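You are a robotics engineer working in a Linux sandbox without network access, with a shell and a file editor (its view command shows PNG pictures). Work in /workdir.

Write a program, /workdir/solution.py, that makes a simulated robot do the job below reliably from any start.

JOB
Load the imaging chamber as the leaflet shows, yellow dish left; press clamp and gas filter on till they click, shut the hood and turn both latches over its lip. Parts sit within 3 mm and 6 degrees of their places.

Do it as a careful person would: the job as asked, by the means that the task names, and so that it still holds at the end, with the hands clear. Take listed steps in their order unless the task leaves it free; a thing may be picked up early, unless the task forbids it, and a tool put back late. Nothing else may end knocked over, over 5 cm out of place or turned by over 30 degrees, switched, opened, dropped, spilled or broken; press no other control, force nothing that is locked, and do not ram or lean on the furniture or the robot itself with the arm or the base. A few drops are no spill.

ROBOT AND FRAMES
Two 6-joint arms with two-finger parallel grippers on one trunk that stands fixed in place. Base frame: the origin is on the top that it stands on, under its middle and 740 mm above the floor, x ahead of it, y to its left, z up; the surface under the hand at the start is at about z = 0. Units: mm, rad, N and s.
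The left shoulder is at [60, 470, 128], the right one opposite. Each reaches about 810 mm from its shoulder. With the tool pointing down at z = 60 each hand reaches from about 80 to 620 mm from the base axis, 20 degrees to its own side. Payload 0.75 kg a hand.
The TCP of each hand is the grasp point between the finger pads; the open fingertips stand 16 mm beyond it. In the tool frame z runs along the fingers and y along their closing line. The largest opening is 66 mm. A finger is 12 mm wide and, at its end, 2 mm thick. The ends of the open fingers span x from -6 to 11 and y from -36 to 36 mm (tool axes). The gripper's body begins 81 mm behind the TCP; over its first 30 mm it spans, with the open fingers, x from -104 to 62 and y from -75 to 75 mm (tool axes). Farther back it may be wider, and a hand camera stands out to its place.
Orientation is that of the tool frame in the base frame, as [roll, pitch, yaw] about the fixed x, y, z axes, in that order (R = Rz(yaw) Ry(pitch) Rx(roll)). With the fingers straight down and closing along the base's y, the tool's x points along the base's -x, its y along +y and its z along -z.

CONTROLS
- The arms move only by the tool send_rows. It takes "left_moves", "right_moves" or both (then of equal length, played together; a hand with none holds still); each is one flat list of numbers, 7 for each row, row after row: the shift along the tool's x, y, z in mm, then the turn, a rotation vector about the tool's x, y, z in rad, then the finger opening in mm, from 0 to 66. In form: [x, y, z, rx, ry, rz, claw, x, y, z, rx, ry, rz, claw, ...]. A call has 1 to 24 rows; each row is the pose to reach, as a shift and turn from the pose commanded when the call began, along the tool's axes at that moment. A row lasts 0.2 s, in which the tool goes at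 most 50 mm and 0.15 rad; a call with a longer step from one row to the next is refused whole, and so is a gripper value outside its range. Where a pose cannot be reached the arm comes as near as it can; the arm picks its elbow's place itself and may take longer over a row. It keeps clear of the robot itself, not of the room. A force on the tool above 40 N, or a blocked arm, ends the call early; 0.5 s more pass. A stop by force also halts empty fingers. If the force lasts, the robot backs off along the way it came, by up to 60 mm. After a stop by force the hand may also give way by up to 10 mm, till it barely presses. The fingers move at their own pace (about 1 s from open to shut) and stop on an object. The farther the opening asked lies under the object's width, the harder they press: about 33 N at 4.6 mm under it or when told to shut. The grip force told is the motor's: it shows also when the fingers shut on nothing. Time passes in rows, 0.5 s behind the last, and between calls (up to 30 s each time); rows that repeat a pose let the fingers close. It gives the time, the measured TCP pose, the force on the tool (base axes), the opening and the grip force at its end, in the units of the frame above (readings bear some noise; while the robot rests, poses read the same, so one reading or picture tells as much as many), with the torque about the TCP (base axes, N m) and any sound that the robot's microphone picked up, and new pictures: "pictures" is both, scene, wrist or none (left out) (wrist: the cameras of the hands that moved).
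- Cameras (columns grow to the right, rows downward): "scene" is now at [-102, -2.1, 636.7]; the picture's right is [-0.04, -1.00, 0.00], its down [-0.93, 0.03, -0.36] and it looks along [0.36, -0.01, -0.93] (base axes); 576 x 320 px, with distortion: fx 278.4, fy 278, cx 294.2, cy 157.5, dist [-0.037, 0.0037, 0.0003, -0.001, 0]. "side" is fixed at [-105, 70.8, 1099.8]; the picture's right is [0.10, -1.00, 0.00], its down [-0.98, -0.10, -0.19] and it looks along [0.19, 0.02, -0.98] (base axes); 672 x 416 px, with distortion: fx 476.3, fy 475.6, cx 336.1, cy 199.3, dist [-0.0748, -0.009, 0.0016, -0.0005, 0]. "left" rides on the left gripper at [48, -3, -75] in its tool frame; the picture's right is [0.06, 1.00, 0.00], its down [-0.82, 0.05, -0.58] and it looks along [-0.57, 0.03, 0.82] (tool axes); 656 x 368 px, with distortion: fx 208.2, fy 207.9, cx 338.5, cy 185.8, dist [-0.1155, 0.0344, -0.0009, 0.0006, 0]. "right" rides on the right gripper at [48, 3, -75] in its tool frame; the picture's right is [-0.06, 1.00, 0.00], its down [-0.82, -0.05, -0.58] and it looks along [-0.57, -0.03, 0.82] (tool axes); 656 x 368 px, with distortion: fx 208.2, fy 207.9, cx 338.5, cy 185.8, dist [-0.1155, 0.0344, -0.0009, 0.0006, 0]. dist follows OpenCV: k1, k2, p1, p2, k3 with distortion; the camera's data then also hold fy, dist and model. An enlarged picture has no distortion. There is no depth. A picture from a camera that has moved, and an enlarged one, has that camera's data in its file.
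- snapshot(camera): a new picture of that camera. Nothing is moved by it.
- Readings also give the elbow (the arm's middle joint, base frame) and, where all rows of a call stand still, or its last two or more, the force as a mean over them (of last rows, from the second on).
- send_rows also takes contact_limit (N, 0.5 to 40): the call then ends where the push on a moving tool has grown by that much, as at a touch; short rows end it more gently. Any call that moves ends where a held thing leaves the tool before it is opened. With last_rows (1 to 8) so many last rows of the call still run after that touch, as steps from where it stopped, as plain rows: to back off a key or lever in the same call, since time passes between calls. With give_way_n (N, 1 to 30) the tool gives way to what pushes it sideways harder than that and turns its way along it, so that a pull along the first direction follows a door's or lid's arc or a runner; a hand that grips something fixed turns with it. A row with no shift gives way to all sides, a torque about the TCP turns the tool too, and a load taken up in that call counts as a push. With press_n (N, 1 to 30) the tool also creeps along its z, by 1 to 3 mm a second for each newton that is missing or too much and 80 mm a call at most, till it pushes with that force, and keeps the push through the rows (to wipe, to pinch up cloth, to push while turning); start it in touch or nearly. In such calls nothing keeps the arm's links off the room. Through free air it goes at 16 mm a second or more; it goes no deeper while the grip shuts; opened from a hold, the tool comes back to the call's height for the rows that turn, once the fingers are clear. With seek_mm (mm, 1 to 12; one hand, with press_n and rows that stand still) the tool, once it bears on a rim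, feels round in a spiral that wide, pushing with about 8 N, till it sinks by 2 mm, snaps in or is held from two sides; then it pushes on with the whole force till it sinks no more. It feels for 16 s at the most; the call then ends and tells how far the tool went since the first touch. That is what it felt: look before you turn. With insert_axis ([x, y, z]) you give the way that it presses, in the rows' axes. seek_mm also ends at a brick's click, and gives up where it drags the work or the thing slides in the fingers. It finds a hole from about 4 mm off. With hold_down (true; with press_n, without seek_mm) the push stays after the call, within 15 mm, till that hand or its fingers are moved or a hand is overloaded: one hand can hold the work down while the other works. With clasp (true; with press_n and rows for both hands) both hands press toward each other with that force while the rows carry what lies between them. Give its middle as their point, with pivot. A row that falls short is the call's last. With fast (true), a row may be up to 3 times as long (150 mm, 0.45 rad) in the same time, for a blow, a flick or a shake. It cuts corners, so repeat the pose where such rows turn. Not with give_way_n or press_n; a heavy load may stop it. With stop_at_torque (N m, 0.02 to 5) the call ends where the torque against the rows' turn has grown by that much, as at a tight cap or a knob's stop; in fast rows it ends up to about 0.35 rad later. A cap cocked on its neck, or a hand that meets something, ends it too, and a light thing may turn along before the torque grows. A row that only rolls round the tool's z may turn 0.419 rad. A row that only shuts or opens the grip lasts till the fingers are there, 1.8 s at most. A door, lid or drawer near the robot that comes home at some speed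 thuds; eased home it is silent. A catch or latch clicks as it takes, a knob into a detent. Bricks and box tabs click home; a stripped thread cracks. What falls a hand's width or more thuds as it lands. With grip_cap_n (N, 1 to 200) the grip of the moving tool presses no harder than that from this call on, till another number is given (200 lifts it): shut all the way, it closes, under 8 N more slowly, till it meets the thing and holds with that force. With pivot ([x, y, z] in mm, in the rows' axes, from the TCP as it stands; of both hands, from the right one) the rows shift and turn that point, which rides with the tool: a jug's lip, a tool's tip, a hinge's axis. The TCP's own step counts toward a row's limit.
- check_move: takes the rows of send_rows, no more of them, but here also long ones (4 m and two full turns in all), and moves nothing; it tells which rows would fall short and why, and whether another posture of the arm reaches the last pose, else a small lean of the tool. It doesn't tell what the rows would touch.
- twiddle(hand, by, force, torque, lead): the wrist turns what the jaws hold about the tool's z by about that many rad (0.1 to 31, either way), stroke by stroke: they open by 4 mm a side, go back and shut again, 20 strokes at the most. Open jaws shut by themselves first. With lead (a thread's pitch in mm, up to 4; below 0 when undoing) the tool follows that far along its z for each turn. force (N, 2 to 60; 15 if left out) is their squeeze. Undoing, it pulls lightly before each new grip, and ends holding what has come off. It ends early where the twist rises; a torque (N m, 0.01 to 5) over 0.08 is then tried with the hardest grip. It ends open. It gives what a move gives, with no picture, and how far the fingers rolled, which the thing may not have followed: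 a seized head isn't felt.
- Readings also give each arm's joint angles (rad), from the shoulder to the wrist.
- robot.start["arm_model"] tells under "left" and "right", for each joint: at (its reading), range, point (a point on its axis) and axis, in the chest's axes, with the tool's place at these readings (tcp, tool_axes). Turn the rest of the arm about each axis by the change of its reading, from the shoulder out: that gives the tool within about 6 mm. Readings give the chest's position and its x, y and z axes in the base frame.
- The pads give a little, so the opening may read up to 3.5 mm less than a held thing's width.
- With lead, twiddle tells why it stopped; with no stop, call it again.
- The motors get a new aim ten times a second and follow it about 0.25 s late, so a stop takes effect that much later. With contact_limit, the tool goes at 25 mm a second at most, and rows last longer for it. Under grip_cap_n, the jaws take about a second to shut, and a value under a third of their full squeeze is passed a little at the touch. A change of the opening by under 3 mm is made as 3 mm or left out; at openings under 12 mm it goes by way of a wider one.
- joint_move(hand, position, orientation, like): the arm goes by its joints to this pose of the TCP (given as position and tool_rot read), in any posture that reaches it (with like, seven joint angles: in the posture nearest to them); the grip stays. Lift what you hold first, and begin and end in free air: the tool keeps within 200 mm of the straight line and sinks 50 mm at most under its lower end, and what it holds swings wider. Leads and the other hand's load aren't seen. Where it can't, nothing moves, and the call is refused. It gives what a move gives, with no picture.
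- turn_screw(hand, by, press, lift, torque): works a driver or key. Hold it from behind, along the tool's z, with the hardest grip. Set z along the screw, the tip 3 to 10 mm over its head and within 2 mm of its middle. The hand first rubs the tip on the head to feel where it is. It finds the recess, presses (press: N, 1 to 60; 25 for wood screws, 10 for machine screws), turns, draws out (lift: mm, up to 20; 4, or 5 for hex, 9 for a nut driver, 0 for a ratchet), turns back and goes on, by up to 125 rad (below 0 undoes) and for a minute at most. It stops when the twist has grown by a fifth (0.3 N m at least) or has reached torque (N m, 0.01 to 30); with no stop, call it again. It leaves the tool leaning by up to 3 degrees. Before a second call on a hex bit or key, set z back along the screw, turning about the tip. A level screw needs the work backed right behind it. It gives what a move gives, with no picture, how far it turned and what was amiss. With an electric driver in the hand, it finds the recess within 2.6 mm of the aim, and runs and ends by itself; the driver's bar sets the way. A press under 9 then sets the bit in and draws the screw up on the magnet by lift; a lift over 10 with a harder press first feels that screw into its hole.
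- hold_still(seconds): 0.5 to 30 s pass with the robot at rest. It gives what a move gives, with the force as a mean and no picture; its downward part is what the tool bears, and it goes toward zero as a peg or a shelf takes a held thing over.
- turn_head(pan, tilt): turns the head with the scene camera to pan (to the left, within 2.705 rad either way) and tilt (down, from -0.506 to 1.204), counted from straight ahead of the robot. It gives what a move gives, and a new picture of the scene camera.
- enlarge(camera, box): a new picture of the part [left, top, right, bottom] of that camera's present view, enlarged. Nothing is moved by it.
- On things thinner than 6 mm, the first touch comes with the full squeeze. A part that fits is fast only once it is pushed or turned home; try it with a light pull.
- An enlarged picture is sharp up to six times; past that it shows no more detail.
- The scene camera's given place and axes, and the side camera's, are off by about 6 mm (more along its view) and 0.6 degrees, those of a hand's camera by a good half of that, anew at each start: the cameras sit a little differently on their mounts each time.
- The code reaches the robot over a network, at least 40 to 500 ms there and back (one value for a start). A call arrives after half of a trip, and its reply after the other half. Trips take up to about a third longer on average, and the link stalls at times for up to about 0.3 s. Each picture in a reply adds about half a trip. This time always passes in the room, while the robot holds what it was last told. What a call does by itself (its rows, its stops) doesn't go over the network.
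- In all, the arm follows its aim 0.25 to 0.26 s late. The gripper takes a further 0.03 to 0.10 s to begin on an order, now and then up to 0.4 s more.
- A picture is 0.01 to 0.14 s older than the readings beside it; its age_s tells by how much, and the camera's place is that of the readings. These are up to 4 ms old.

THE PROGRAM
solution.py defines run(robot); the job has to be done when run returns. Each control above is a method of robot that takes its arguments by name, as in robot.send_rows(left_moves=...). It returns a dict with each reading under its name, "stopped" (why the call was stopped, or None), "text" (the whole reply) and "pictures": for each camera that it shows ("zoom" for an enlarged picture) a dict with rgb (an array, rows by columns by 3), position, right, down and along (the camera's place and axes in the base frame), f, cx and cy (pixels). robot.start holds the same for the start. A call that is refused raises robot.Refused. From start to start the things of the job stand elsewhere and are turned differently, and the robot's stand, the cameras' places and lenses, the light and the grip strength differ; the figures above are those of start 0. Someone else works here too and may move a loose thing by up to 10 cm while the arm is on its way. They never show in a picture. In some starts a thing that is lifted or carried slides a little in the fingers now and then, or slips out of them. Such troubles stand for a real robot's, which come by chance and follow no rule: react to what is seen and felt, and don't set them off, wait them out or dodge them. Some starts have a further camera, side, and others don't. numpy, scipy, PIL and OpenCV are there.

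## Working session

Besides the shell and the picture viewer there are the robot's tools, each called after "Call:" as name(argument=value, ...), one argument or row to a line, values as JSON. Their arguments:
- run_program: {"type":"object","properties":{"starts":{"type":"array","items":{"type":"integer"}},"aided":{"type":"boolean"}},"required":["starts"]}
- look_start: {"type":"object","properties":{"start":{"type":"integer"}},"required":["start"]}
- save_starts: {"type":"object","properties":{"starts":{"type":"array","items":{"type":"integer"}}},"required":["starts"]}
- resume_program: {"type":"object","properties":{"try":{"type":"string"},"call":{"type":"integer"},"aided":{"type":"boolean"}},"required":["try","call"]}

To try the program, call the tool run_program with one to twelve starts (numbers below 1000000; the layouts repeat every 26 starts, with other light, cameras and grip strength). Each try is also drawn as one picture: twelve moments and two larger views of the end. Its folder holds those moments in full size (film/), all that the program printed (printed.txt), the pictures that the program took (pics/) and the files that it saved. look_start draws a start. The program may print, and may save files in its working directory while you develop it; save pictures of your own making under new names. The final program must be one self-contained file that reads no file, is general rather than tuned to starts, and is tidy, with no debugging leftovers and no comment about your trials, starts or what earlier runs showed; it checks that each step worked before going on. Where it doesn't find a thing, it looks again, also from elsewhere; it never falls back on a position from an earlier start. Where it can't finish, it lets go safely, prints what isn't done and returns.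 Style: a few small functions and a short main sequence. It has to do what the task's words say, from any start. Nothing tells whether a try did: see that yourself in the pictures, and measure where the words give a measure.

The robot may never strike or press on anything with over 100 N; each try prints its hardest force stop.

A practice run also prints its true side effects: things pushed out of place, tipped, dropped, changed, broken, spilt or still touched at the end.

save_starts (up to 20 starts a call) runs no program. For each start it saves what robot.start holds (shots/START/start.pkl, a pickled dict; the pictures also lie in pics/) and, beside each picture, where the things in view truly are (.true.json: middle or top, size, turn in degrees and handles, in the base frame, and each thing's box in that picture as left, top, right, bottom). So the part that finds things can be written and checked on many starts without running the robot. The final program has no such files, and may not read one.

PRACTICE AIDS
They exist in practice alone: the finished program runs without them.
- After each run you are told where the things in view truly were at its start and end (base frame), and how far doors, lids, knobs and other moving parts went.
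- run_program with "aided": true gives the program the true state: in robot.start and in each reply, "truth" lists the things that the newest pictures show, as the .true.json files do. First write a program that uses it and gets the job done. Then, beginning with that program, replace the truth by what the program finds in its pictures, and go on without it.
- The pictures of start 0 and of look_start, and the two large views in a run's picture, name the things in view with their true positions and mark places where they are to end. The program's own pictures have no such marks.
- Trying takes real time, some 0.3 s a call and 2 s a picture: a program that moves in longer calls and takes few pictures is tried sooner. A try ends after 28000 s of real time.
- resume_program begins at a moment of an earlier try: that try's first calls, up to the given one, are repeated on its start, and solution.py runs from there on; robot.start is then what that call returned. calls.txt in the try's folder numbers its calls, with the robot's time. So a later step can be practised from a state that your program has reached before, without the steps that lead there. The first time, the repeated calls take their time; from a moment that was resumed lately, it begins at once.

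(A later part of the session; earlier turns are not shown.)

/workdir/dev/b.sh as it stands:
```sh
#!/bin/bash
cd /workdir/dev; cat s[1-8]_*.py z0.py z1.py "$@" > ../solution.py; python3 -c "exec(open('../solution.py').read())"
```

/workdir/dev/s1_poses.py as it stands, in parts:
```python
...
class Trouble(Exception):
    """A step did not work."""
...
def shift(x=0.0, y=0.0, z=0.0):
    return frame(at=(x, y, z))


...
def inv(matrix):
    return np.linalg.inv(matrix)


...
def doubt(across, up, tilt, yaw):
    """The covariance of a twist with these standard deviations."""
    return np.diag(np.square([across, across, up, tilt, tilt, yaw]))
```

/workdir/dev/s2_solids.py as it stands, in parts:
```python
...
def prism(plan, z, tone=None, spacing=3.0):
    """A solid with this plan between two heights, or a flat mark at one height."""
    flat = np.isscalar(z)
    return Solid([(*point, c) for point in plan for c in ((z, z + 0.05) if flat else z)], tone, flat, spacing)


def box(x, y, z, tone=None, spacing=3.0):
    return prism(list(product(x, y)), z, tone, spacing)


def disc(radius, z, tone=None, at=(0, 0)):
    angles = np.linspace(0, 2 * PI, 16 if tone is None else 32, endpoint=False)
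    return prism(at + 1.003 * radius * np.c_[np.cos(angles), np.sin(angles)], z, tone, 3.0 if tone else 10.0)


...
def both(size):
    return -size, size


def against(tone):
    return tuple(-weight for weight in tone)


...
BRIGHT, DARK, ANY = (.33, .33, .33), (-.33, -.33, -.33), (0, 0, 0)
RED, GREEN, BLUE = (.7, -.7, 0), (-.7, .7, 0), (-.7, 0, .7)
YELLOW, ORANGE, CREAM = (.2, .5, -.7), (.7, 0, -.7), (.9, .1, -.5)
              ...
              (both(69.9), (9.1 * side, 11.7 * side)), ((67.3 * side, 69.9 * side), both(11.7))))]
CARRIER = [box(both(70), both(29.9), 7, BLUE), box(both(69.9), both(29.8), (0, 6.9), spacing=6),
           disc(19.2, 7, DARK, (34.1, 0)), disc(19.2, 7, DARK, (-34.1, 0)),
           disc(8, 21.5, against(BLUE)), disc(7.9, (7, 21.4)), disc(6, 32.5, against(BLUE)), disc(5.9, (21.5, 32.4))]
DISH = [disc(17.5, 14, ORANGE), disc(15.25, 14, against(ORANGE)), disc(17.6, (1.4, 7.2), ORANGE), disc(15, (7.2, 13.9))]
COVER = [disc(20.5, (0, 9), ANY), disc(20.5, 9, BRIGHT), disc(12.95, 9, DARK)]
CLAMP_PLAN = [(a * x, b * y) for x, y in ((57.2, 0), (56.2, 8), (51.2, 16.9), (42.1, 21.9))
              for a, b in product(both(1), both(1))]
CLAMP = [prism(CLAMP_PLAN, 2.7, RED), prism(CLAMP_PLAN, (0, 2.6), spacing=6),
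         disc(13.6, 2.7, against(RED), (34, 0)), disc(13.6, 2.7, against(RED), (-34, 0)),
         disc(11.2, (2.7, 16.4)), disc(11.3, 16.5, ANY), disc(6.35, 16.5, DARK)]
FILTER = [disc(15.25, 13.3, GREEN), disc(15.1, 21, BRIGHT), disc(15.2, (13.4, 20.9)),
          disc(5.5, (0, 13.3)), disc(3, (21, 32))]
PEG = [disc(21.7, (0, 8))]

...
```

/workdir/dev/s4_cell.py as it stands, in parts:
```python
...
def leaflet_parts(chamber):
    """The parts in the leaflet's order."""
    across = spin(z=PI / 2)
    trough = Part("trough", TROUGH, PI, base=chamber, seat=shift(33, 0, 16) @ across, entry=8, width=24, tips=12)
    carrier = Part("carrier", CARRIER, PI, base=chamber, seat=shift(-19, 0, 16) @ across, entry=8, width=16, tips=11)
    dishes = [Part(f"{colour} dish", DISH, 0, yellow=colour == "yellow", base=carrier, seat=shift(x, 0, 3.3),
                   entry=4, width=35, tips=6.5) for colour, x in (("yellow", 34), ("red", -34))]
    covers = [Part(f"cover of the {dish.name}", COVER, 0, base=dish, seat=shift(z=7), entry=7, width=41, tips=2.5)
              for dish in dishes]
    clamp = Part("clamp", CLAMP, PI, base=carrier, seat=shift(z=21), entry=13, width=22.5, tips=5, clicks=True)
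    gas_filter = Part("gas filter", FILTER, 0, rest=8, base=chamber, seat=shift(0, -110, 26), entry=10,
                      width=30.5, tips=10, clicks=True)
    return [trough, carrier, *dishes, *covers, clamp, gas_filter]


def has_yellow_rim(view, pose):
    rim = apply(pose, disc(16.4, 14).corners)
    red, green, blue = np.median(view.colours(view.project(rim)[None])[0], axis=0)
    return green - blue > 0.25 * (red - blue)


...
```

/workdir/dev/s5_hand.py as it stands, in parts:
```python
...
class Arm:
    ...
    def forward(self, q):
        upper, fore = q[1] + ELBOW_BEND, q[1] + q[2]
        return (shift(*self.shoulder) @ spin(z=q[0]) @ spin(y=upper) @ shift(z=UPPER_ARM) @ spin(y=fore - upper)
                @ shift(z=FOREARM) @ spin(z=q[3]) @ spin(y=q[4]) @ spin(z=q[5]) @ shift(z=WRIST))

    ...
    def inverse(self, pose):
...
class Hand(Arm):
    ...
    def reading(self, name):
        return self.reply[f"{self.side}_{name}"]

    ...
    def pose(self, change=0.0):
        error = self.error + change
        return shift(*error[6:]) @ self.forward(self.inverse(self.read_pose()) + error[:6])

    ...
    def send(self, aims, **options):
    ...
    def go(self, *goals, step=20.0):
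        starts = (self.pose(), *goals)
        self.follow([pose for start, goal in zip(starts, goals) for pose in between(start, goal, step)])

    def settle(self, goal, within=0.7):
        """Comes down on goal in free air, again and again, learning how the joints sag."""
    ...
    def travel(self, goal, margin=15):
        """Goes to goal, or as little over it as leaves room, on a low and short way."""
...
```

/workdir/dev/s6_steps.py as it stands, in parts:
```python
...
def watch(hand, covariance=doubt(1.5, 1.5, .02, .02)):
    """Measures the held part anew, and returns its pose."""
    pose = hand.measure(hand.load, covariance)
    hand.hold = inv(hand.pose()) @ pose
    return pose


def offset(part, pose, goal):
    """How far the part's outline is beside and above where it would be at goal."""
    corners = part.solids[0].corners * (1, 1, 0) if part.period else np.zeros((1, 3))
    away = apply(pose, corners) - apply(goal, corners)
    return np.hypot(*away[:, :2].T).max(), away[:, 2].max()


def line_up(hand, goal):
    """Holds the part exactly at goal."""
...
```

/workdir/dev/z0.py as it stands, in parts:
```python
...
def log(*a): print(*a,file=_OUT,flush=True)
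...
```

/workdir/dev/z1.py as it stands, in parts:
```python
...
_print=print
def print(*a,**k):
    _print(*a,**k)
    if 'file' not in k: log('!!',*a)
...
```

View /workdir/pics/m.png

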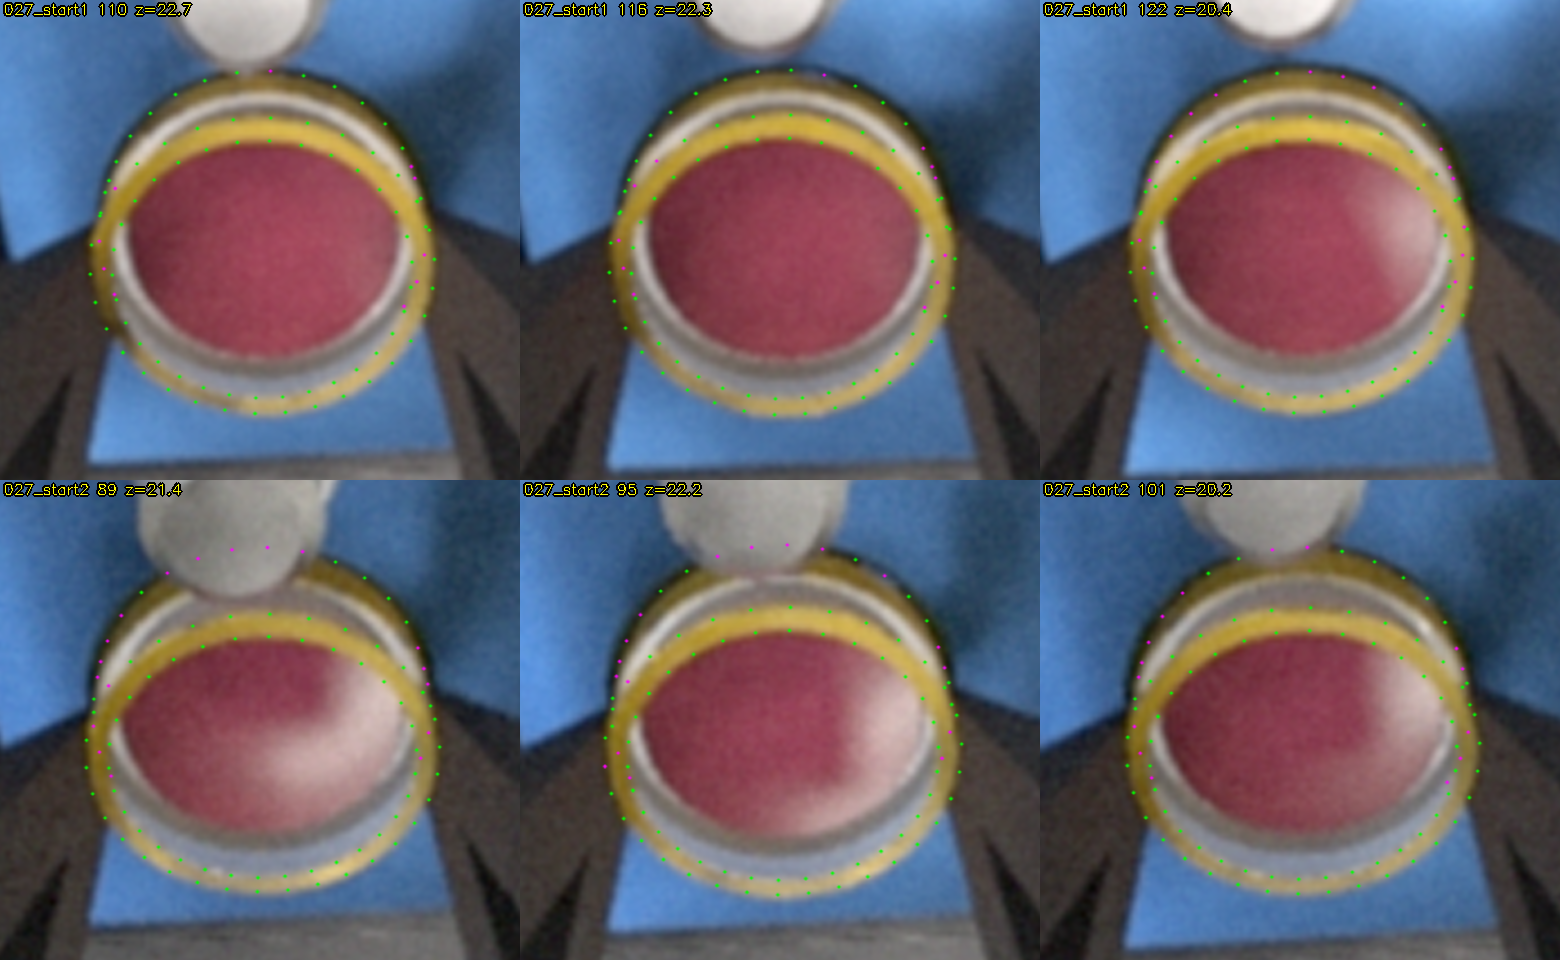

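```bash
cd /workdir; python3 - <<'EOF'
for run,name in (('027_start1','yellow dish'),('027_start7','trough')):
    T=open(f'runs/{run}/log.txt').read().split('\n'); step=''; on=False
    for i,l in enumerate(T):
        if l.startswith('>> load'): step=l[8:]; on=False
        if l.startswith('>> set_down'): on=True
        if on and step==name and ('fit' in l or 'lower' in l or 'let_go' in l or 'look err' in l): print(l[:120])
EOF
```

```text
    fit 103 marks q=0.82 n=354 d=[ 0.9 -0.1 -7.1] [ 0.  -0.1 -0. ]
  look err [-1.7 -0.4 -0.3  4.3  1.9 -2. ] [ 1.8 -4.9 -0.9]
    fit 104 DISH q=0.82 n=73 d=[-0.   0.  -0.2] [ 0.1 -0.1 -0. ]
    fit 105 marks q=0.80 n=265 d=[-0.3  0.5  0.2] [0.4 0.1 0.1]
  look err [-1.7 -0.4 -0.1  4.2  2.1 -1.8] [ 2.2 -3.2 -0. ]
    fit 106 DISH q=0.96 n=73 d=[-0.  -0.2  0.4] [-0.2  0.1 -0. ]
    fit 107 marks q=0.85 n=247 d=[0.1 0.1 0.3] [0.1 0.  0. ]
  look err [-1.6 -0.3 -0.   4.2  2.1 -1.8] [ 2.3 -2.7  0. ]
    fit 108 DISH q=0.90 n=73 d=[-0.  -0.2  0.1] [-0.4  0.1 -0. ]
>> lower yellow dish
    fit 109 marks q=0.83 n=239 d=[ 0.2  0.4 -0.2] [-0.1 -0.1  0.1]
  look err [-1.7 -0.4  0.1  4.2  1.9 -1.8] [ 2.1 -3.2  0.3]
    fit 110 DISH q=0.86 n=61 d=[ 0.  -0.4  0.5] [ 0.1  0.2 -0. ]
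    fit 111 marks q=0.80 n=262 d=[-0.   0.2 -0.1] [-0.  0. -0.]
  look err [-1.7 -0.4  0.1  4.2  2.  -1.8] [ 2.1 -3.6  0. ]
    fit 112 DISH q=0.93 n=73 d=[-0.   0.4 -0.3] [ 0.7  0.2 -0. ]
    fit 113 marks q=0.80 n=251 d=[ 0.2 -0.1  0.1] [-0.1  0.1  0. ]
  look err [-1.6 -0.4  0.   4.2  1.9 -1.7] [ 2.1 -3.8 -0.2]
    fit 114 DISH q=0.89 n=73 d=[-0.  -0.1  0.1] [-0.1  0.1 -0.1]
>> lower yellow dish
    fit 115 marks q=0.82 n=240 d=[-0.1 -0.1  0.1] [0. 0. 0.]
  look err [-1.6 -0.4 -0.   4.2  2.  -1.7] [ 2.1 -3.7 -0.2]
    fit 116 DISH q=0.90 n=62 d=[ 0.  -0.3  0.5] [ 0.3 -0.1 -0. ]
    fit 117 marks q=0.81 n=262 d=[-0.2  0.3 -0. ] [ 0.1  0.  -0. ]
  look err [-1.6 -0.4 -0.   4.1  2.  -1.7] [ 2.1 -3.8 -0.4]
    fit 118 DISH q=0.96 n=73 d=[-0.   0.5 -0.4] [0.8 0.  0. ]
    fit 119 marks q=0.82 n=250 d=[-0.1 -0.4 -0. ] [-0.  0. -0.]
  look err [-1.6 -0.4 -0.1  4.1  2.  -1.7] [ 2.1 -3.7 -0.5]
    fit 120 DISH q=0.87 n=73 d=[-0. -0. -0.] [ 0.1  0.  -0. ]
>> lower yellow dish
    fit 121 marks q=0.80 n=240 d=[-0.1  0.   0.2] [ 0. -0.  0.]
  look err [-1.6 -0.4 -0.1  4.1  2.  -1.8] [ 2.1 -3.6 -0.5]
    fit 122 DISH q=0.92 n=59 d=[ 0.1  0.1 -0.4] [-0.9 -0.2 -0. ]
>> let_go
    fit 123 marks q=0.85 n=290 d=[ 0.3  0.2 -0.3] [ 0. -0. -0.]
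  look err [-1.6 -0.4 -0.1  4.1  2.1 -1.8] [ 2.2 -3.7 -0.7]
    fit 124 DISH q=0.79 n=76 d=[0.8 0.  1.3] [-0.4 -0.   0. ]
    fit 25 marks q=0.79 n=75 d=[-8.2  0.1 -0.8] [-0.   0.1  0. ]
  look err [ 0.2 -0.2 -0.5 -0.8 -1.6  0.8] [-14.9   0.   -3.4]
    fit 26 TROUGH q=0.92 n=251 d=[0.2 1.1 0.6] [-0.3 -1.1 -0.1]
    fit 27 marks q=0.85 n=59 d=[0.1 0.1 0.2] [ 0.  -0.1 -0. ]
  look err [ 0.2 -0.2 -0.5 -0.9 -1.7  0.9] [-14.8   0.   -3.6]
    fit 28 TROUGH q=0.77 n=251 d=[ 0.  -0.1 -0. ] [ 0.  -0.1 -0. ]
    fit 29 marks q=0.95 n=56 d=[0.2 0.1 0.4] [-0.1 -0.1  0.1]
  look err [ 0.3 -0.2 -0.5 -1.  -1.6  1. ] [-14.9  -0.5  -3.4]
    fit 30 TROUGH q=0.58 n=251 d=[ 0. -0. -0.] [ 0.  -0.1 -0. ]
    fit 31 TROUGH q=0.58 n=251 d=[ 0.1 -0.  -0. ] [ 0.  -0.2 -0. ]
>> lower trough
    fit 32 marks q=0.96 n=55 d=[0.4 0.3 0.1] [-0.1 -0.   0.1]
  look err [ 0.2 -0.1 -0.6 -1.  -1.5  1.1] [-15.1  -1.   -3.6]
    fit 33 TROUGH q=0.63 n=251 d=[-0.2 -0.9  0.4] [-2.3  0.2 -0.6]
    fit 34 marks q=0.92 n=57 d=[-0.4 -0.  -0.2] [-0.   0.1  0. ]
  look err [ 0.3 -0.1 -0.6 -0.9 -1.5  1.1] [-15.1  -1.   -3.5]
    fit 35 TROUGH q=0.92 n=250 d=[-0.1  0.6  0.1] [-0.4  0.2 -0.1]
    fit 36 marks q=0.94 n=60 d=[0.3 0.  0.2] [-0.1 -0.   0.1]
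  look err [ 0.3 -0.1 -0.6 -0.9 -1.4  1.2] [-15.2  -1.4  -3.3]
    fit 37 TROUGH q=0.63 n=249 d=[ 0.   0.  -0.1] [-0.2  0.1 -0. ]
>> lower trough
    fit 38 marks q=0.96 n=54 d=[0.  0.2 0.3] [-0.1 -0.   0. ]
  look err [ 0.3 -0.  -0.7 -0.9 -1.3  1.2] [-15.4  -1.8  -3.5]
    fit 39 TROUGH q=0.87 n=253 d=[-0.  -1.3  0.2] [-1.8  0.2 -0. ]
    fit 40 marks q=0.93 n=60 d=[-0.3 -0.1 -0. ] [-0.  0.  0.]
  look err [ 0.3 -0.  -0.6 -0.9 -1.3  1.2] [-15.3  -1.9  -3.4]
    fit 41 TROUGH q=0.72 n=252 d=[-0.   0.2 -0. ] [-0.4  0.1 -0.1]
    fit 42 marks q=0.95 n=62 d=[ 0.2  0.1 -0.3] [-0.1 -0.   0.1]
  look err [ 0.3 -0.  -0.7 -0.8 -1.2  1.3] [-15.4  -2.2  -3.2]
    fit 43 TROUGH q=0.72 n=250 d=[-0.   0.2  0. ] [-0.1  0.1 -0. ]
>> lower trough
    fit 44 marks q=0.91 n=56 d=[ 0.1  0.2 -0.3] [-0.   0.1  0.1]
  look err [ 0.2 -0.  -0.7 -0.8 -1.2  1.3] [-15.4  -2.4  -3.2]
    fit 45 TROUGH q=0.77 n=250 d=[0.  0.1 0. ] [-0.2 -0.   0. ]
>> let_go
    fit 46 marks q=0.76 n=113 d=[-0.6 -0.4 -0.7] [ 0.1  0.  -0.2]
  look err [ 0.3 -0.2 -0.7 -0.8 -1.1  1.1] [-15.2  -1.8  -3.7]
    fit 47 TROUGH q=0.85 n=276 d=[-0.3  0.2  0.1] [-0.5 -1.4 -0.2]
```

```bash
cd /workdir/dev; python3 - <<'EOF'
import re
s=open('s2_solids.py').read()
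a=s.index('CARRIER = ['); b=s.index('PEG = ')
s=s[:a]+'''CARRIER = [box(both(70), both(29.9), 7, BLUE), box(both(69.9), both(29.8), (0, 6.9), spacing=6),
           disc(19.2, 7, DARK, (34, 0)), disc(19.2, 7, DARK, (-34, 0)),
           disc(8.05, 22.1, against(BLUE)), disc(7.9, (7, 22)), disc(5.95, 32.8, against(BLUE)), disc(5.8, (22, 32.7))]
DISH = [disc(17.7, 14, ORANGE), disc(15.5, 14, against(ORANGE)), disc(18, (2, 8.7), ORANGE), disc(15, (8.7, 13.9))]
COVER = [disc(20.5, (0, 9.5), ANY), disc(20.5, 9.5, BRIGHT), disc(13.2, 9.5, DARK)]
CLAMP_PLAN = [(a * x, b * y) for x, y in ((57.2, 0), (56.2, 8), (51.2, 17), (42.1, 22))
              for a, b in product(both(1), both(1))]
CLAMP = [prism(CLAMP_PLAN, 2.7, RED), prism(CLAMP_PLAN, (0, 2.6), spacing=6),
         disc(13.7, 2.7, against(RED), (34, 0)), disc(13.7, 2.7, against(RED), (-34, 0)),
         disc(11.1, (2.7, 16.9)), disc(11.2, 17, ANY), disc(6.25, 17, DARK)]
FILTER = [disc(15.15, 15.5, GREEN), disc(15, 23, BRIGHT), disc(15.1, (15.6, 22.9)),
          disc(5.5, (0, 15.5)), disc(3, (23, 32))]
'''+s[b:]
open('s2_solids.py','w').write(s)
s=open('s4_cell.py').read()
s=s.replace("seat=shift(x, 0, 3.3)","seat=shift(x, 0, 3)").replace("seat=shift(z=21)","seat=shift(z=20.7)").replace("seat=shift(z=7), entry=7","seat=shift(z=7), entry=7").replace("disc(16.4, 14)","disc(16.6, 14)")
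open('s4_cell.py','w').write(s)
EOF
python3 v3.py
cat > zx.py <<'EOF'

def push2(self, height, force, lag):
    start, top = self.aim, self.pose()[2, 3]
    for depth in np.arange(1.5, 40, 1.5):
        if self.pose()[2, 3] < height or self.reading("wrist_force")[2] > force or self.clicked:
            break
        sunk = min(depth, top - self.pose()[2, 3] + lag)
        arm, wrist = (self.inverse(shift(z=-z) @ start) for z in (depth, sunk))
        self.send([self.forward(np.r_[arm[:3], wrist[3:]])])
    return depth
def set_down(hand, part, goal):
    hand.travel(shift(z=part.entry + 20) @ goal @ inv(hand.hold))
    watch(hand, doubt(3, 3, .05, .05))
    hand.settle(shift(z=part.entry + 15) @ goal @ inv(hand.hold), within=1.5)
    out=goal[:2,3]-hand.shoulder[:2]; out/=np.linalg.norm(out); R=np.array([out,(-out[1],out[0])])
    trials=[(b,lag) for b in (0,1,2,3) for lag in (40,3)] if part.name in('trough','yellow dish','red dish','clamp','gas filter','carrier') else [(0,3),(1,3),(1,40)]
    for n,(b,lag) in enumerate(trials+[(1,3)]*5):
        last=n>=len(trials)
        g=shift(*-b*out)@goal
        watch(hand); line_up(hand, shift(z=part.entry+4)@g)
        p0=hand.pose()@hand.hold
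        tool=g@inv(hand.hold); hand.clicked=False
        hand.go(shift(z=part.entry / 2) @ tool, step=1.3)
        p1=hand.pose()@hand.hold
        d=push2(hand,tool[2,3]+(3 if part.clicks else -.3),12,lag)
        if last and part.clicks and hand.pose()[2,3]<tool[2,3]+4: d+=push2(hand,tool[2,3]-5,35,lag)
        p2=hand.pose()@hand.hold; F=np.array(hand.reading('wrist_force'))
        hand.go(hand.pose()); p3=watch(hand)
        f=lambda p: '%5.1f %4.1f %4.1f t%.1f'%(*(R@(p-goal)[:2,3]),(p-goal)[2,3],np.degrees(np.arccos(min(1,(p[:3,2]@goal[:3,2])))))
        above=offset(part,p3,goal)[1]
        _print('%-8s'%part.name[:8],hand.side[0],b,'%2d'%lag,'|',f(p0),'|',f(p1),'|',f(p2),'d%.0f F%.0f'%(d,F[2]),'|',f(p3),'above %.1f'%above,'CLICK' if hand.clicked else '')
        if hand.clicked or last and not part.clicks and above<1.3: return
        hand.go(shift(z=part.entry + 10) @ goal @ inv(hand.hold), step=3)
    raise Trouble('no')
EOF
./b.sh zx.py
```

```text
TROUGH 8 away,side,up,cx,cy,dist,q,tilt [ -0.15   0.05  -0.39  -0.21   0.08 133.98   0.86   1.46] sd [0.47 0.16 0.44 0.22 0.46 3.19 0.05 0.24]
CARRIER 8 away,side,up,cx,cy,dist,q,tilt [ -0.    -0.19   0.21   0.21  -0.03 132.74   0.69   0.11] sd [0.19 0.41 0.13 0.4  0.18 3.01 0.03 0.07]
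DISH 15 away,side,up,cx,cy,dist,q,tilt [  0.38   0.34   0.68   0.57   0.37 126.22   0.8    1.38] sd [0.32 0.39 0.21 0.35 0.27 3.28 0.04 0.38]
COVER 14 away,side,up,cx,cy,dist,q,tilt [  1.76   0.47  -0.26   0.85   1.52 122.77   0.94   0.36] sd [0.64 0.66 0.36 0.43 1.4  3.3  0.02 0.16]
CLAMP 7 away,side,up,cx,cy,dist,q,tilt [ -0.03  -0.77  -0.07   0.76   0.04 126.97   0.85   0.49] sd [0.29 0.53 0.18 0.53 0.3  3.17 0.04 0.19]
FILTER 7 away,side,up,cx,cy,dist,q,tilt [ -0.01   0.11   0.3    0.12   0.   132.54   0.79   0.12] sd [0.09 0.18 0.27 0.18 0.09 2.56 0.06 0.2 ]
```

Call:
run_program(
  starts=[8,9],
  aided=true,
)

```text
start 8: the program ran to its end; ended at 1653 s after 1218 calls; force stops 0; side effects: none; picture: runs/030_start8/film.png
truly, at the start (base frame, mm): wick trough middle [274.0, 217.0, 10.0], turned -91.0 degrees; dish carrier middle [205.0, 242.0, 17.0], turned -87.0 degrees; imaging dish middle [27.0, -271.0, 7.0], turned -120.0 degrees; dish cover middle [214.0, -161.0, 5.0], turned -75.0 degrees; imaging dish middle [72.0, -164.0, 7.0], turned -68.0 degrees; dish cover middle [310.0, -177.0, 5.0], turned -70.0 degrees; dish clamp middle [56.0, 256.0, 8.0], turned -75.0 degrees; gas filter middle [381.0, -177.0, 24.0], turned -59.0 degrees; chamber hood middle [316.0, 20.0, 85.0], turned to 105.0 degrees (shut 0.0, open 105.0); filter peg middle [381.0, -177.0, 7.0], turned -59.0 degrees; left hood latch middle [137.0, 76.0, 38.0], turned to 0.0 degrees (shut 90.0, open 0.0); right hood latch middle [137.0, -36.0, 38.0], turned to 0.0 degrees (shut 90.0, open 0.0); leaflet middle [452.0, 387.0, 133.0], turned -101.0 degrees
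truly, at the end (base frame, mm): wick trough middle [247.0, 20.0, 26.0], turned -90.0 degrees; dish carrier middle [196.0, 21.0, 33.0], turned -90.0 degrees; imaging dish middle [196.0, 55.0, 26.0], turned -115.0 degrees; dish cover middle [196.0, 54.0, 31.0], turned -76.0 degrees; imaging dish middle [196.0, -14.0, 26.0], turned -61.0 degrees; dish cover middle [195.0, -14.0, 31.0], turned -101.0 degrees; dish clamp middle [196.0, 21.0, 45.0], turned -90.0 degrees; gas filter middle [215.0, -90.0, 42.0], turned -60.0 degrees; leaflet middle [452.0, 387.0, 133.0], turned -101.0 degrees; filter peg middle [381.0, -177.0, 7.0], turned -59.0 degrees
truly, parts that move: chamber hood turns from 0 (shut) to 105 (open) degrees: 105 at the start, -0 to 105 on the way, -0 at the end; left hood latch turns from 90 (shut) to 0 (open) degrees: 0 at the start, 0 to 90 on the way, 90 at the end; right hood latch turns from 90 (shut) to 0 (open) degrees: 0 at the start, 0 to 90 on the way, 90 at the end
-0.6 -0.4 10.5 t0.1 |  -1.0 -0.2  3.5 t0.1 |  -1.1  0.3 -0.5 t0.3 d8 F8 |  -1.1  0.1 -0.2 t0.2 above -0.2 
cover of r 1  3 |  -0.8 -0.4 11.1 t0.1 |  -1.8 -0.1  2.8 t0.2 |  -0.6  0.4 -0.3 t0.2 d8 F7 |  -0.6  0.5 -0.1 t0.1 above -0.1 
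clamp    l 0 40 |   0.3 -0.2 15.7 t0.3 |   0.3 -0.4  6.9 t0.3 |  -0.1 -0.0  2.0 t0.2 d6 F4 |  -0.3 -0.0  1.4 t0.4 above 1.7 
clamp    l 0  3 |   0.6  0.2 16.3 t0.1 |  -0.3  0.6  6.6 t0.2 |   0.3  0.6  1.6 t0.1 d8 F6 |  -0.0  0.5  1.3 t0.1 above 1.3 
clamp    l 1 40 |  -1.6  0.1 17.9 t0.1 |  -0.4  0.2  7.7 t0.1 |  -0.8  0.3  2.8 t0.2 d6 F3 |  -0.8  0.0  2.1 t0.3 above 2.2 
clamp    l 1  3 |  -1.1  0.5 15.6 t0.3 |  -0.7  0.8  8.7 t0.3 |  -1.1  0.6  1.6 t0.1 d8 F4 |  -1.3  0.4  1.3 t0.1 above 1.5 
clamp    l 2 40 |  -2.0  0.5 14.8 t0.0 |  -1.1  0.6  9.8 t0.0 |  -1.1  0.7  2.6 t0.0 d8 F5 |  -1.2  0.2  2.0 t0.1 above 2.1 
clamp    l 2  3 |  -1.9  0.6 17.0 t0.2 |  -1.1  0.6  7.8 t0.4 |  -1.5  0.7  2.9 t0.4 d6 F4 |  -1.6  0.3  1.4 t0.4 above 1.9 
clamp    l 3 40 |  -3.3  0.2 16.5 t0.1 |  -1.8  0.5  7.2 t0.2 |  -1.8  0.2  1.8 t0.1 d8 F5 |  -1.5  0.0  1.5 t0.2 above 1.7 
clamp    l 3  3 |  -3.5  0.0 15.3 t0.1 |  -2.6  0.1 11.5 t0.3 |  -1.5  0.3  2.0 t0.6 d9 F4 |  -1.7  0.0  1.7 t0.8 above 2.4 
clamp    l 1  3 |  -0.6  0.5 17.7 t0.4 |  -1.4  0.0  6.5 t0.3 |  -0.9  0.5  0.5 t0.5 d28 F25 |  -1.2  0.0  0.1 t0.3 above 0.4 CLICK
gas filt r 0 40 |  -0.3  0.1 14.3 t0.2 |   0.3  0.2  5.2 t0.1 |   0.4  0.2  2.6 t0.1 d4 F5 |   0.4  0.1  2.3 t0.2 above 2.3 
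gas filt r 0  3 |  -0.2 -0.3 12.4 t0.1 |   0.9 -0.2  5.9 t0.1 |   0.7 -0.2  1.9 t0.2 d4 F4 |   0.4 -0.3  1.5 t0.2 above 1.5 
gas filt r 1 40 |  -1.1  0.2 14.4 t0.3 |   0.6  0.1  6.0 t0.4 |   0.3  0.1  2.9 t0.3 d4 F6 |   0.2 -0.2  1.7 t0.4 above 1.7 
gas filt r 1  3 |  -1.5 -0.5 13.9 t0.2 |  -0.1  0.1  5.3 t0.3 |   0.1  0.2  2.2 t0.2 d4 F6 |   0.1 -0.1  1.7 t0.2 above 1.7 
gas filt r 2 40 |  -1.8  0.3 13.2 t0.2 |   0.0  0.2  7.7 t0.5 |   0.1  0.2  2.0 t0.6 d6 F5 |   0.0 -0.1  2.0 t0.5 above 2.0 
gas filt r 2  3 |  -2.0 -0.6 14.6 t0.2 |  -2.6 -0.2  9.7 t0.2 |  -2.6 -0.2  9.7 t0.2 d2 F14 |  -2.6 -0.5  9.8 t0.2 above 9.8 
gas filt r 3 40 |  -3.3 -0.2 12.2 t0.2 |  -2.8 -0.0  9.6 t0.2 |  -2.8 -0.0  9.6 t0.2 d2 F15 |  -2.8 -0.2  9.8 t0.2 above 9.8 
gas filt r 3  3 |  -2.9 -0.3 13.6 t0.1 |  -2.5 -0.2  9.4 t0.2 |  -2.5 -0.2  9.4 t0.2 d2 F16 |  -2.6 -0.2  9.6 t0.2 above 9.6 
gas filt r 1  3 |  -0.6 -0.4 13.5 t0.1 |   0.3 -0.1  4.6 t0.1 |   0.7  0.1  0.7 t0.6 d20 F19 |   0.4 -0.1  0.8 t0.6 above 0.8 CLICK

start 9: the program ran to its end; ended at 1656 s after 1112 calls; force stops 0; side effects: none; picture: runs/030_start9/film.png
truly, at the start (base frame, mm): wick trough middle [237.0, 330.0, 10.0], turned -79.0 degrees; dish carrier middle [150.0, 306.0, 17.0], turned -97.0 degrees; imaging dish middle [-3.0, -167.0, 7.0], turned -80.0 degrees; dish cover middle [157.0, -150.0, 5.0], turned -90.0 degrees; imaging dish middle [92.0, -132.0, 7.0], turned -114.0 degrees; dish cover middle [22.0, -90.0, 5.0], turned -73.0 degrees; dish clamp middle [7.0, 206.0, 8.0], turned -76.0 degrees; gas filter middle [280.0, -200.0, 24.0], turned -107.0 degrees; leaflet middle [402.0, 367.0, 133.0], turned -92.0 degrees; filter peg middle [280.0, -200.0, 7.0], turned -107.0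 degrees; chamber hood middle [266.0, 70.0, 85.0], turned to 105.0 degrees (shut 0.0, open 105.0); left hood latch middle [87.0, 126.0, 38.0], turned to 0.0 degrees (shut 90.0, open 0.0)
truly, at the end (base frame, mm): wick trough middle [197.0, 70.0, 26.0], turned -90.0 degrees; dish carrier middle [146.0, 70.0, 33.0], turned -90.0 degrees; imaging dish middle [146.0, 104.0, 26.0], turned -73.0 degrees; dish cover middle [146.0, 37.0, 31.0], turned -90.0 degrees; imaging dish middle [146.0, 37.0, 26.0], turned -113.0 degrees; dish cover middle [145.0, 104.0, 31.0], turned -72.0 degrees; dish clamp middle [146.0, 70.0, 45.0], turned -90.0 degrees; gas filter middle [165.0, -40.0, 42.0], turned -110.0 degrees; leaflet middle [402.0, 367.0, 133.0], turned -92.0 degrees; filter peg middle [280.0, -200.0, 7.0], turned -107.0 degrees; left hood latch middle [88.0, 125.0, 38.0], turned to 90.0 degrees (shut 90.0, open 0.0)
truly, parts that move: chamber hood turns from 0 (shut) to 105 (open) degrees: 105 at the start, -0 to 105 on the way, -0 at the end; left hood latch turns from 90 (shut) to 0 (open) degrees: 0 at the start, 0 to 90 on the way, 90 at the end; right hood latch turns from 90 (shut) to 0 (open) degrees: 0 at the start, 0 to 90 on the way, 90 at the end
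0.8  0.6 11.2 t0.2 |  -0.7 -0.5  4.4 t0.2 |  -0.8 -0.7 -0.4 t0.2 d6 F6 |  -0.6 -0.5 -0.6 t0.2 above -0.6 
cover of r 1  3 |  -1.3  0.0 10.7 t0.2 |  -0.6  0.1  4.2 t0.4 |  -0.2  0.1 -0.4 t0.3 d8 F7 |   0.1  0.3 -0.5 t0.2 above -0.5 
clamp    l 0 40 |  -0.4 -0.2 16.0 t0.4 |  -0.2 -0.2  6.6 t0.3 |  -0.0 -0.3  2.5 t0.2 d6 F4 |  -0.1 -0.2  1.7 t0.3 above 2.0 
clamp    l 0  3 |   0.2  0.0 17.0 t0.3 |  -0.8 -0.3  6.3 t0.2 |  -0.3 -0.2  2.3 t0.1 d6 F5 |  -0.5 -0.1  1.4 t0.3 above 1.6 
clamp    l 1 40 |  -1.0  0.4 17.1 t0.3 |  -0.8  0.1  6.4 t0.3 |  -0.7 -0.0  2.5 t0.3 d6 F6 |  -0.9 -0.0  1.4 t0.3 above 1.7 
clamp    l 1  3 |  -1.2  0.7 17.6 t0.2 |  -0.7  0.0  6.7 t0.2 |  -0.5 -0.4  2.7 t0.2 d6 F5 |  -0.6  0.1  1.4 t0.4 above 1.8 
clamp    l 2 40 |  -2.1  0.3 16.4 t0.5 |  -1.0 -0.0  7.2 t0.3 |  -1.0 -0.2  1.6 t0.3 d8 F5 |  -0.8 -0.1  1.1 t0.5 above 1.5 
clamp    l 2  3 |  -2.1  0.1 16.6 t0.1 |  -0.9 -0.0  7.4 t0.0 |  -0.7 -0.1  1.1 t0.0 d8 F4 |  -0.8 -0.1  1.1 t0.4 above 1.4 
clamp    l 3 40 |  -3.4  0.2 17.5 t0.1 |  -1.1 -0.1  9.5 t0.3 |  -0.9 -0.4  2.0 t0.2 d8 F5 |  -0.8 -0.1  1.0 t0.4 above 1.4 
clamp    l 3  3 |  -3.0  0.3 16.8 t0.0 |  -1.6 -0.1  9.8 t0.4 |  -0.6 -0.2  2.7 t0.3 d6 F4 |  -0.8 -0.1  1.9 t0.4 above 2.3 
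clamp    l 1  3 |  -1.2 -0.0 15.8 t0.0 |  -0.8  0.3  7.0 t0.0 |  -0.1 -0.4 -0.5 t0.4 d26 F26 |  -0.1 -0.1 -0.2 t0.3 above 0.1 CLICK
gas filt r 0 40 |  -0.5  0.6 13.1 t0.1 |   0.3  0.3  6.2 t0.0 |   0.5  0.2  1.7 t0.1 d6 F5 |   0.3  0.2  1.2 t0.2 above 1.2 
gas filt r 0  3 |  -0.5  0.1 14.4 t0.2 |   1.5  0.1  5.7 t0.1 |   1.5  0.1  5.6 t0.0 d4 F13 |   0.3  0.0  2.2 t0.4 above 2.2 
gas filt r 1 40 |  -0.9  0.8 13.7 t0.2 |   0.4  0.1  6.2 t0.2 |   0.8 -0.0  1.9 t0.2 d6 F5 |   0.3 -0.1  0.9 t0.1 above 0.9 
gas filt r 1  3 |  -1.1  0.4 13.5 t0.2 |  -0.6 -0.1  6.3 t0.2 |   0.1 -0.0  2.7 t0.2 d4 F6 |   0.2  0.0  2.1 t0.2 above 2.1 
gas filt r 2 40 |  -2.3  0.3 14.4 t0.1 |  -0.9  0.0  6.8 t0.2 |   0.3 -0.0  2.9 t0.5 d6 F6 |   0.3 -0.0  2.3 t0.5 above 2.3 
gas filt r 2  3 |  -2.5  0.0 13.8 t0.1 |  -0.7 -0.2  6.8 t0.3 |   0.2 -0.1  2.8 t0.5 d6 F5 |   0.2 -0.1  1.7 t0.5 above 1.7 
gas filt r 3 40 |  -2.8  0.3 14.4 t0.0 |  -2.6  0.1  7.9 t0.1 |  -2.3  0.0  7.9 t0.1 d3 F14 |  -2.5  0.2  7.9 t0.1 above 7.9 
gas filt r 3  3 |  -3.5 -0.1 14.5 t0.2 |  -3.0 -0.4  7.5 t0.2 |  -3.0 -0.4  7.5 t0.2 d2 F12 |  -2.9 -0.2  7.9 t0.1 above 7.9 
gas filt r 1  3 |  -1.1 -0.2 13.1 t0.1 |   0.2 -0.2  5.4 t0.2 |   0.6 -0.3 -1.0 t0.7 d20 F18 |   0.5  0.0 -1.2 t0.8 above -1.2 CLICK
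```

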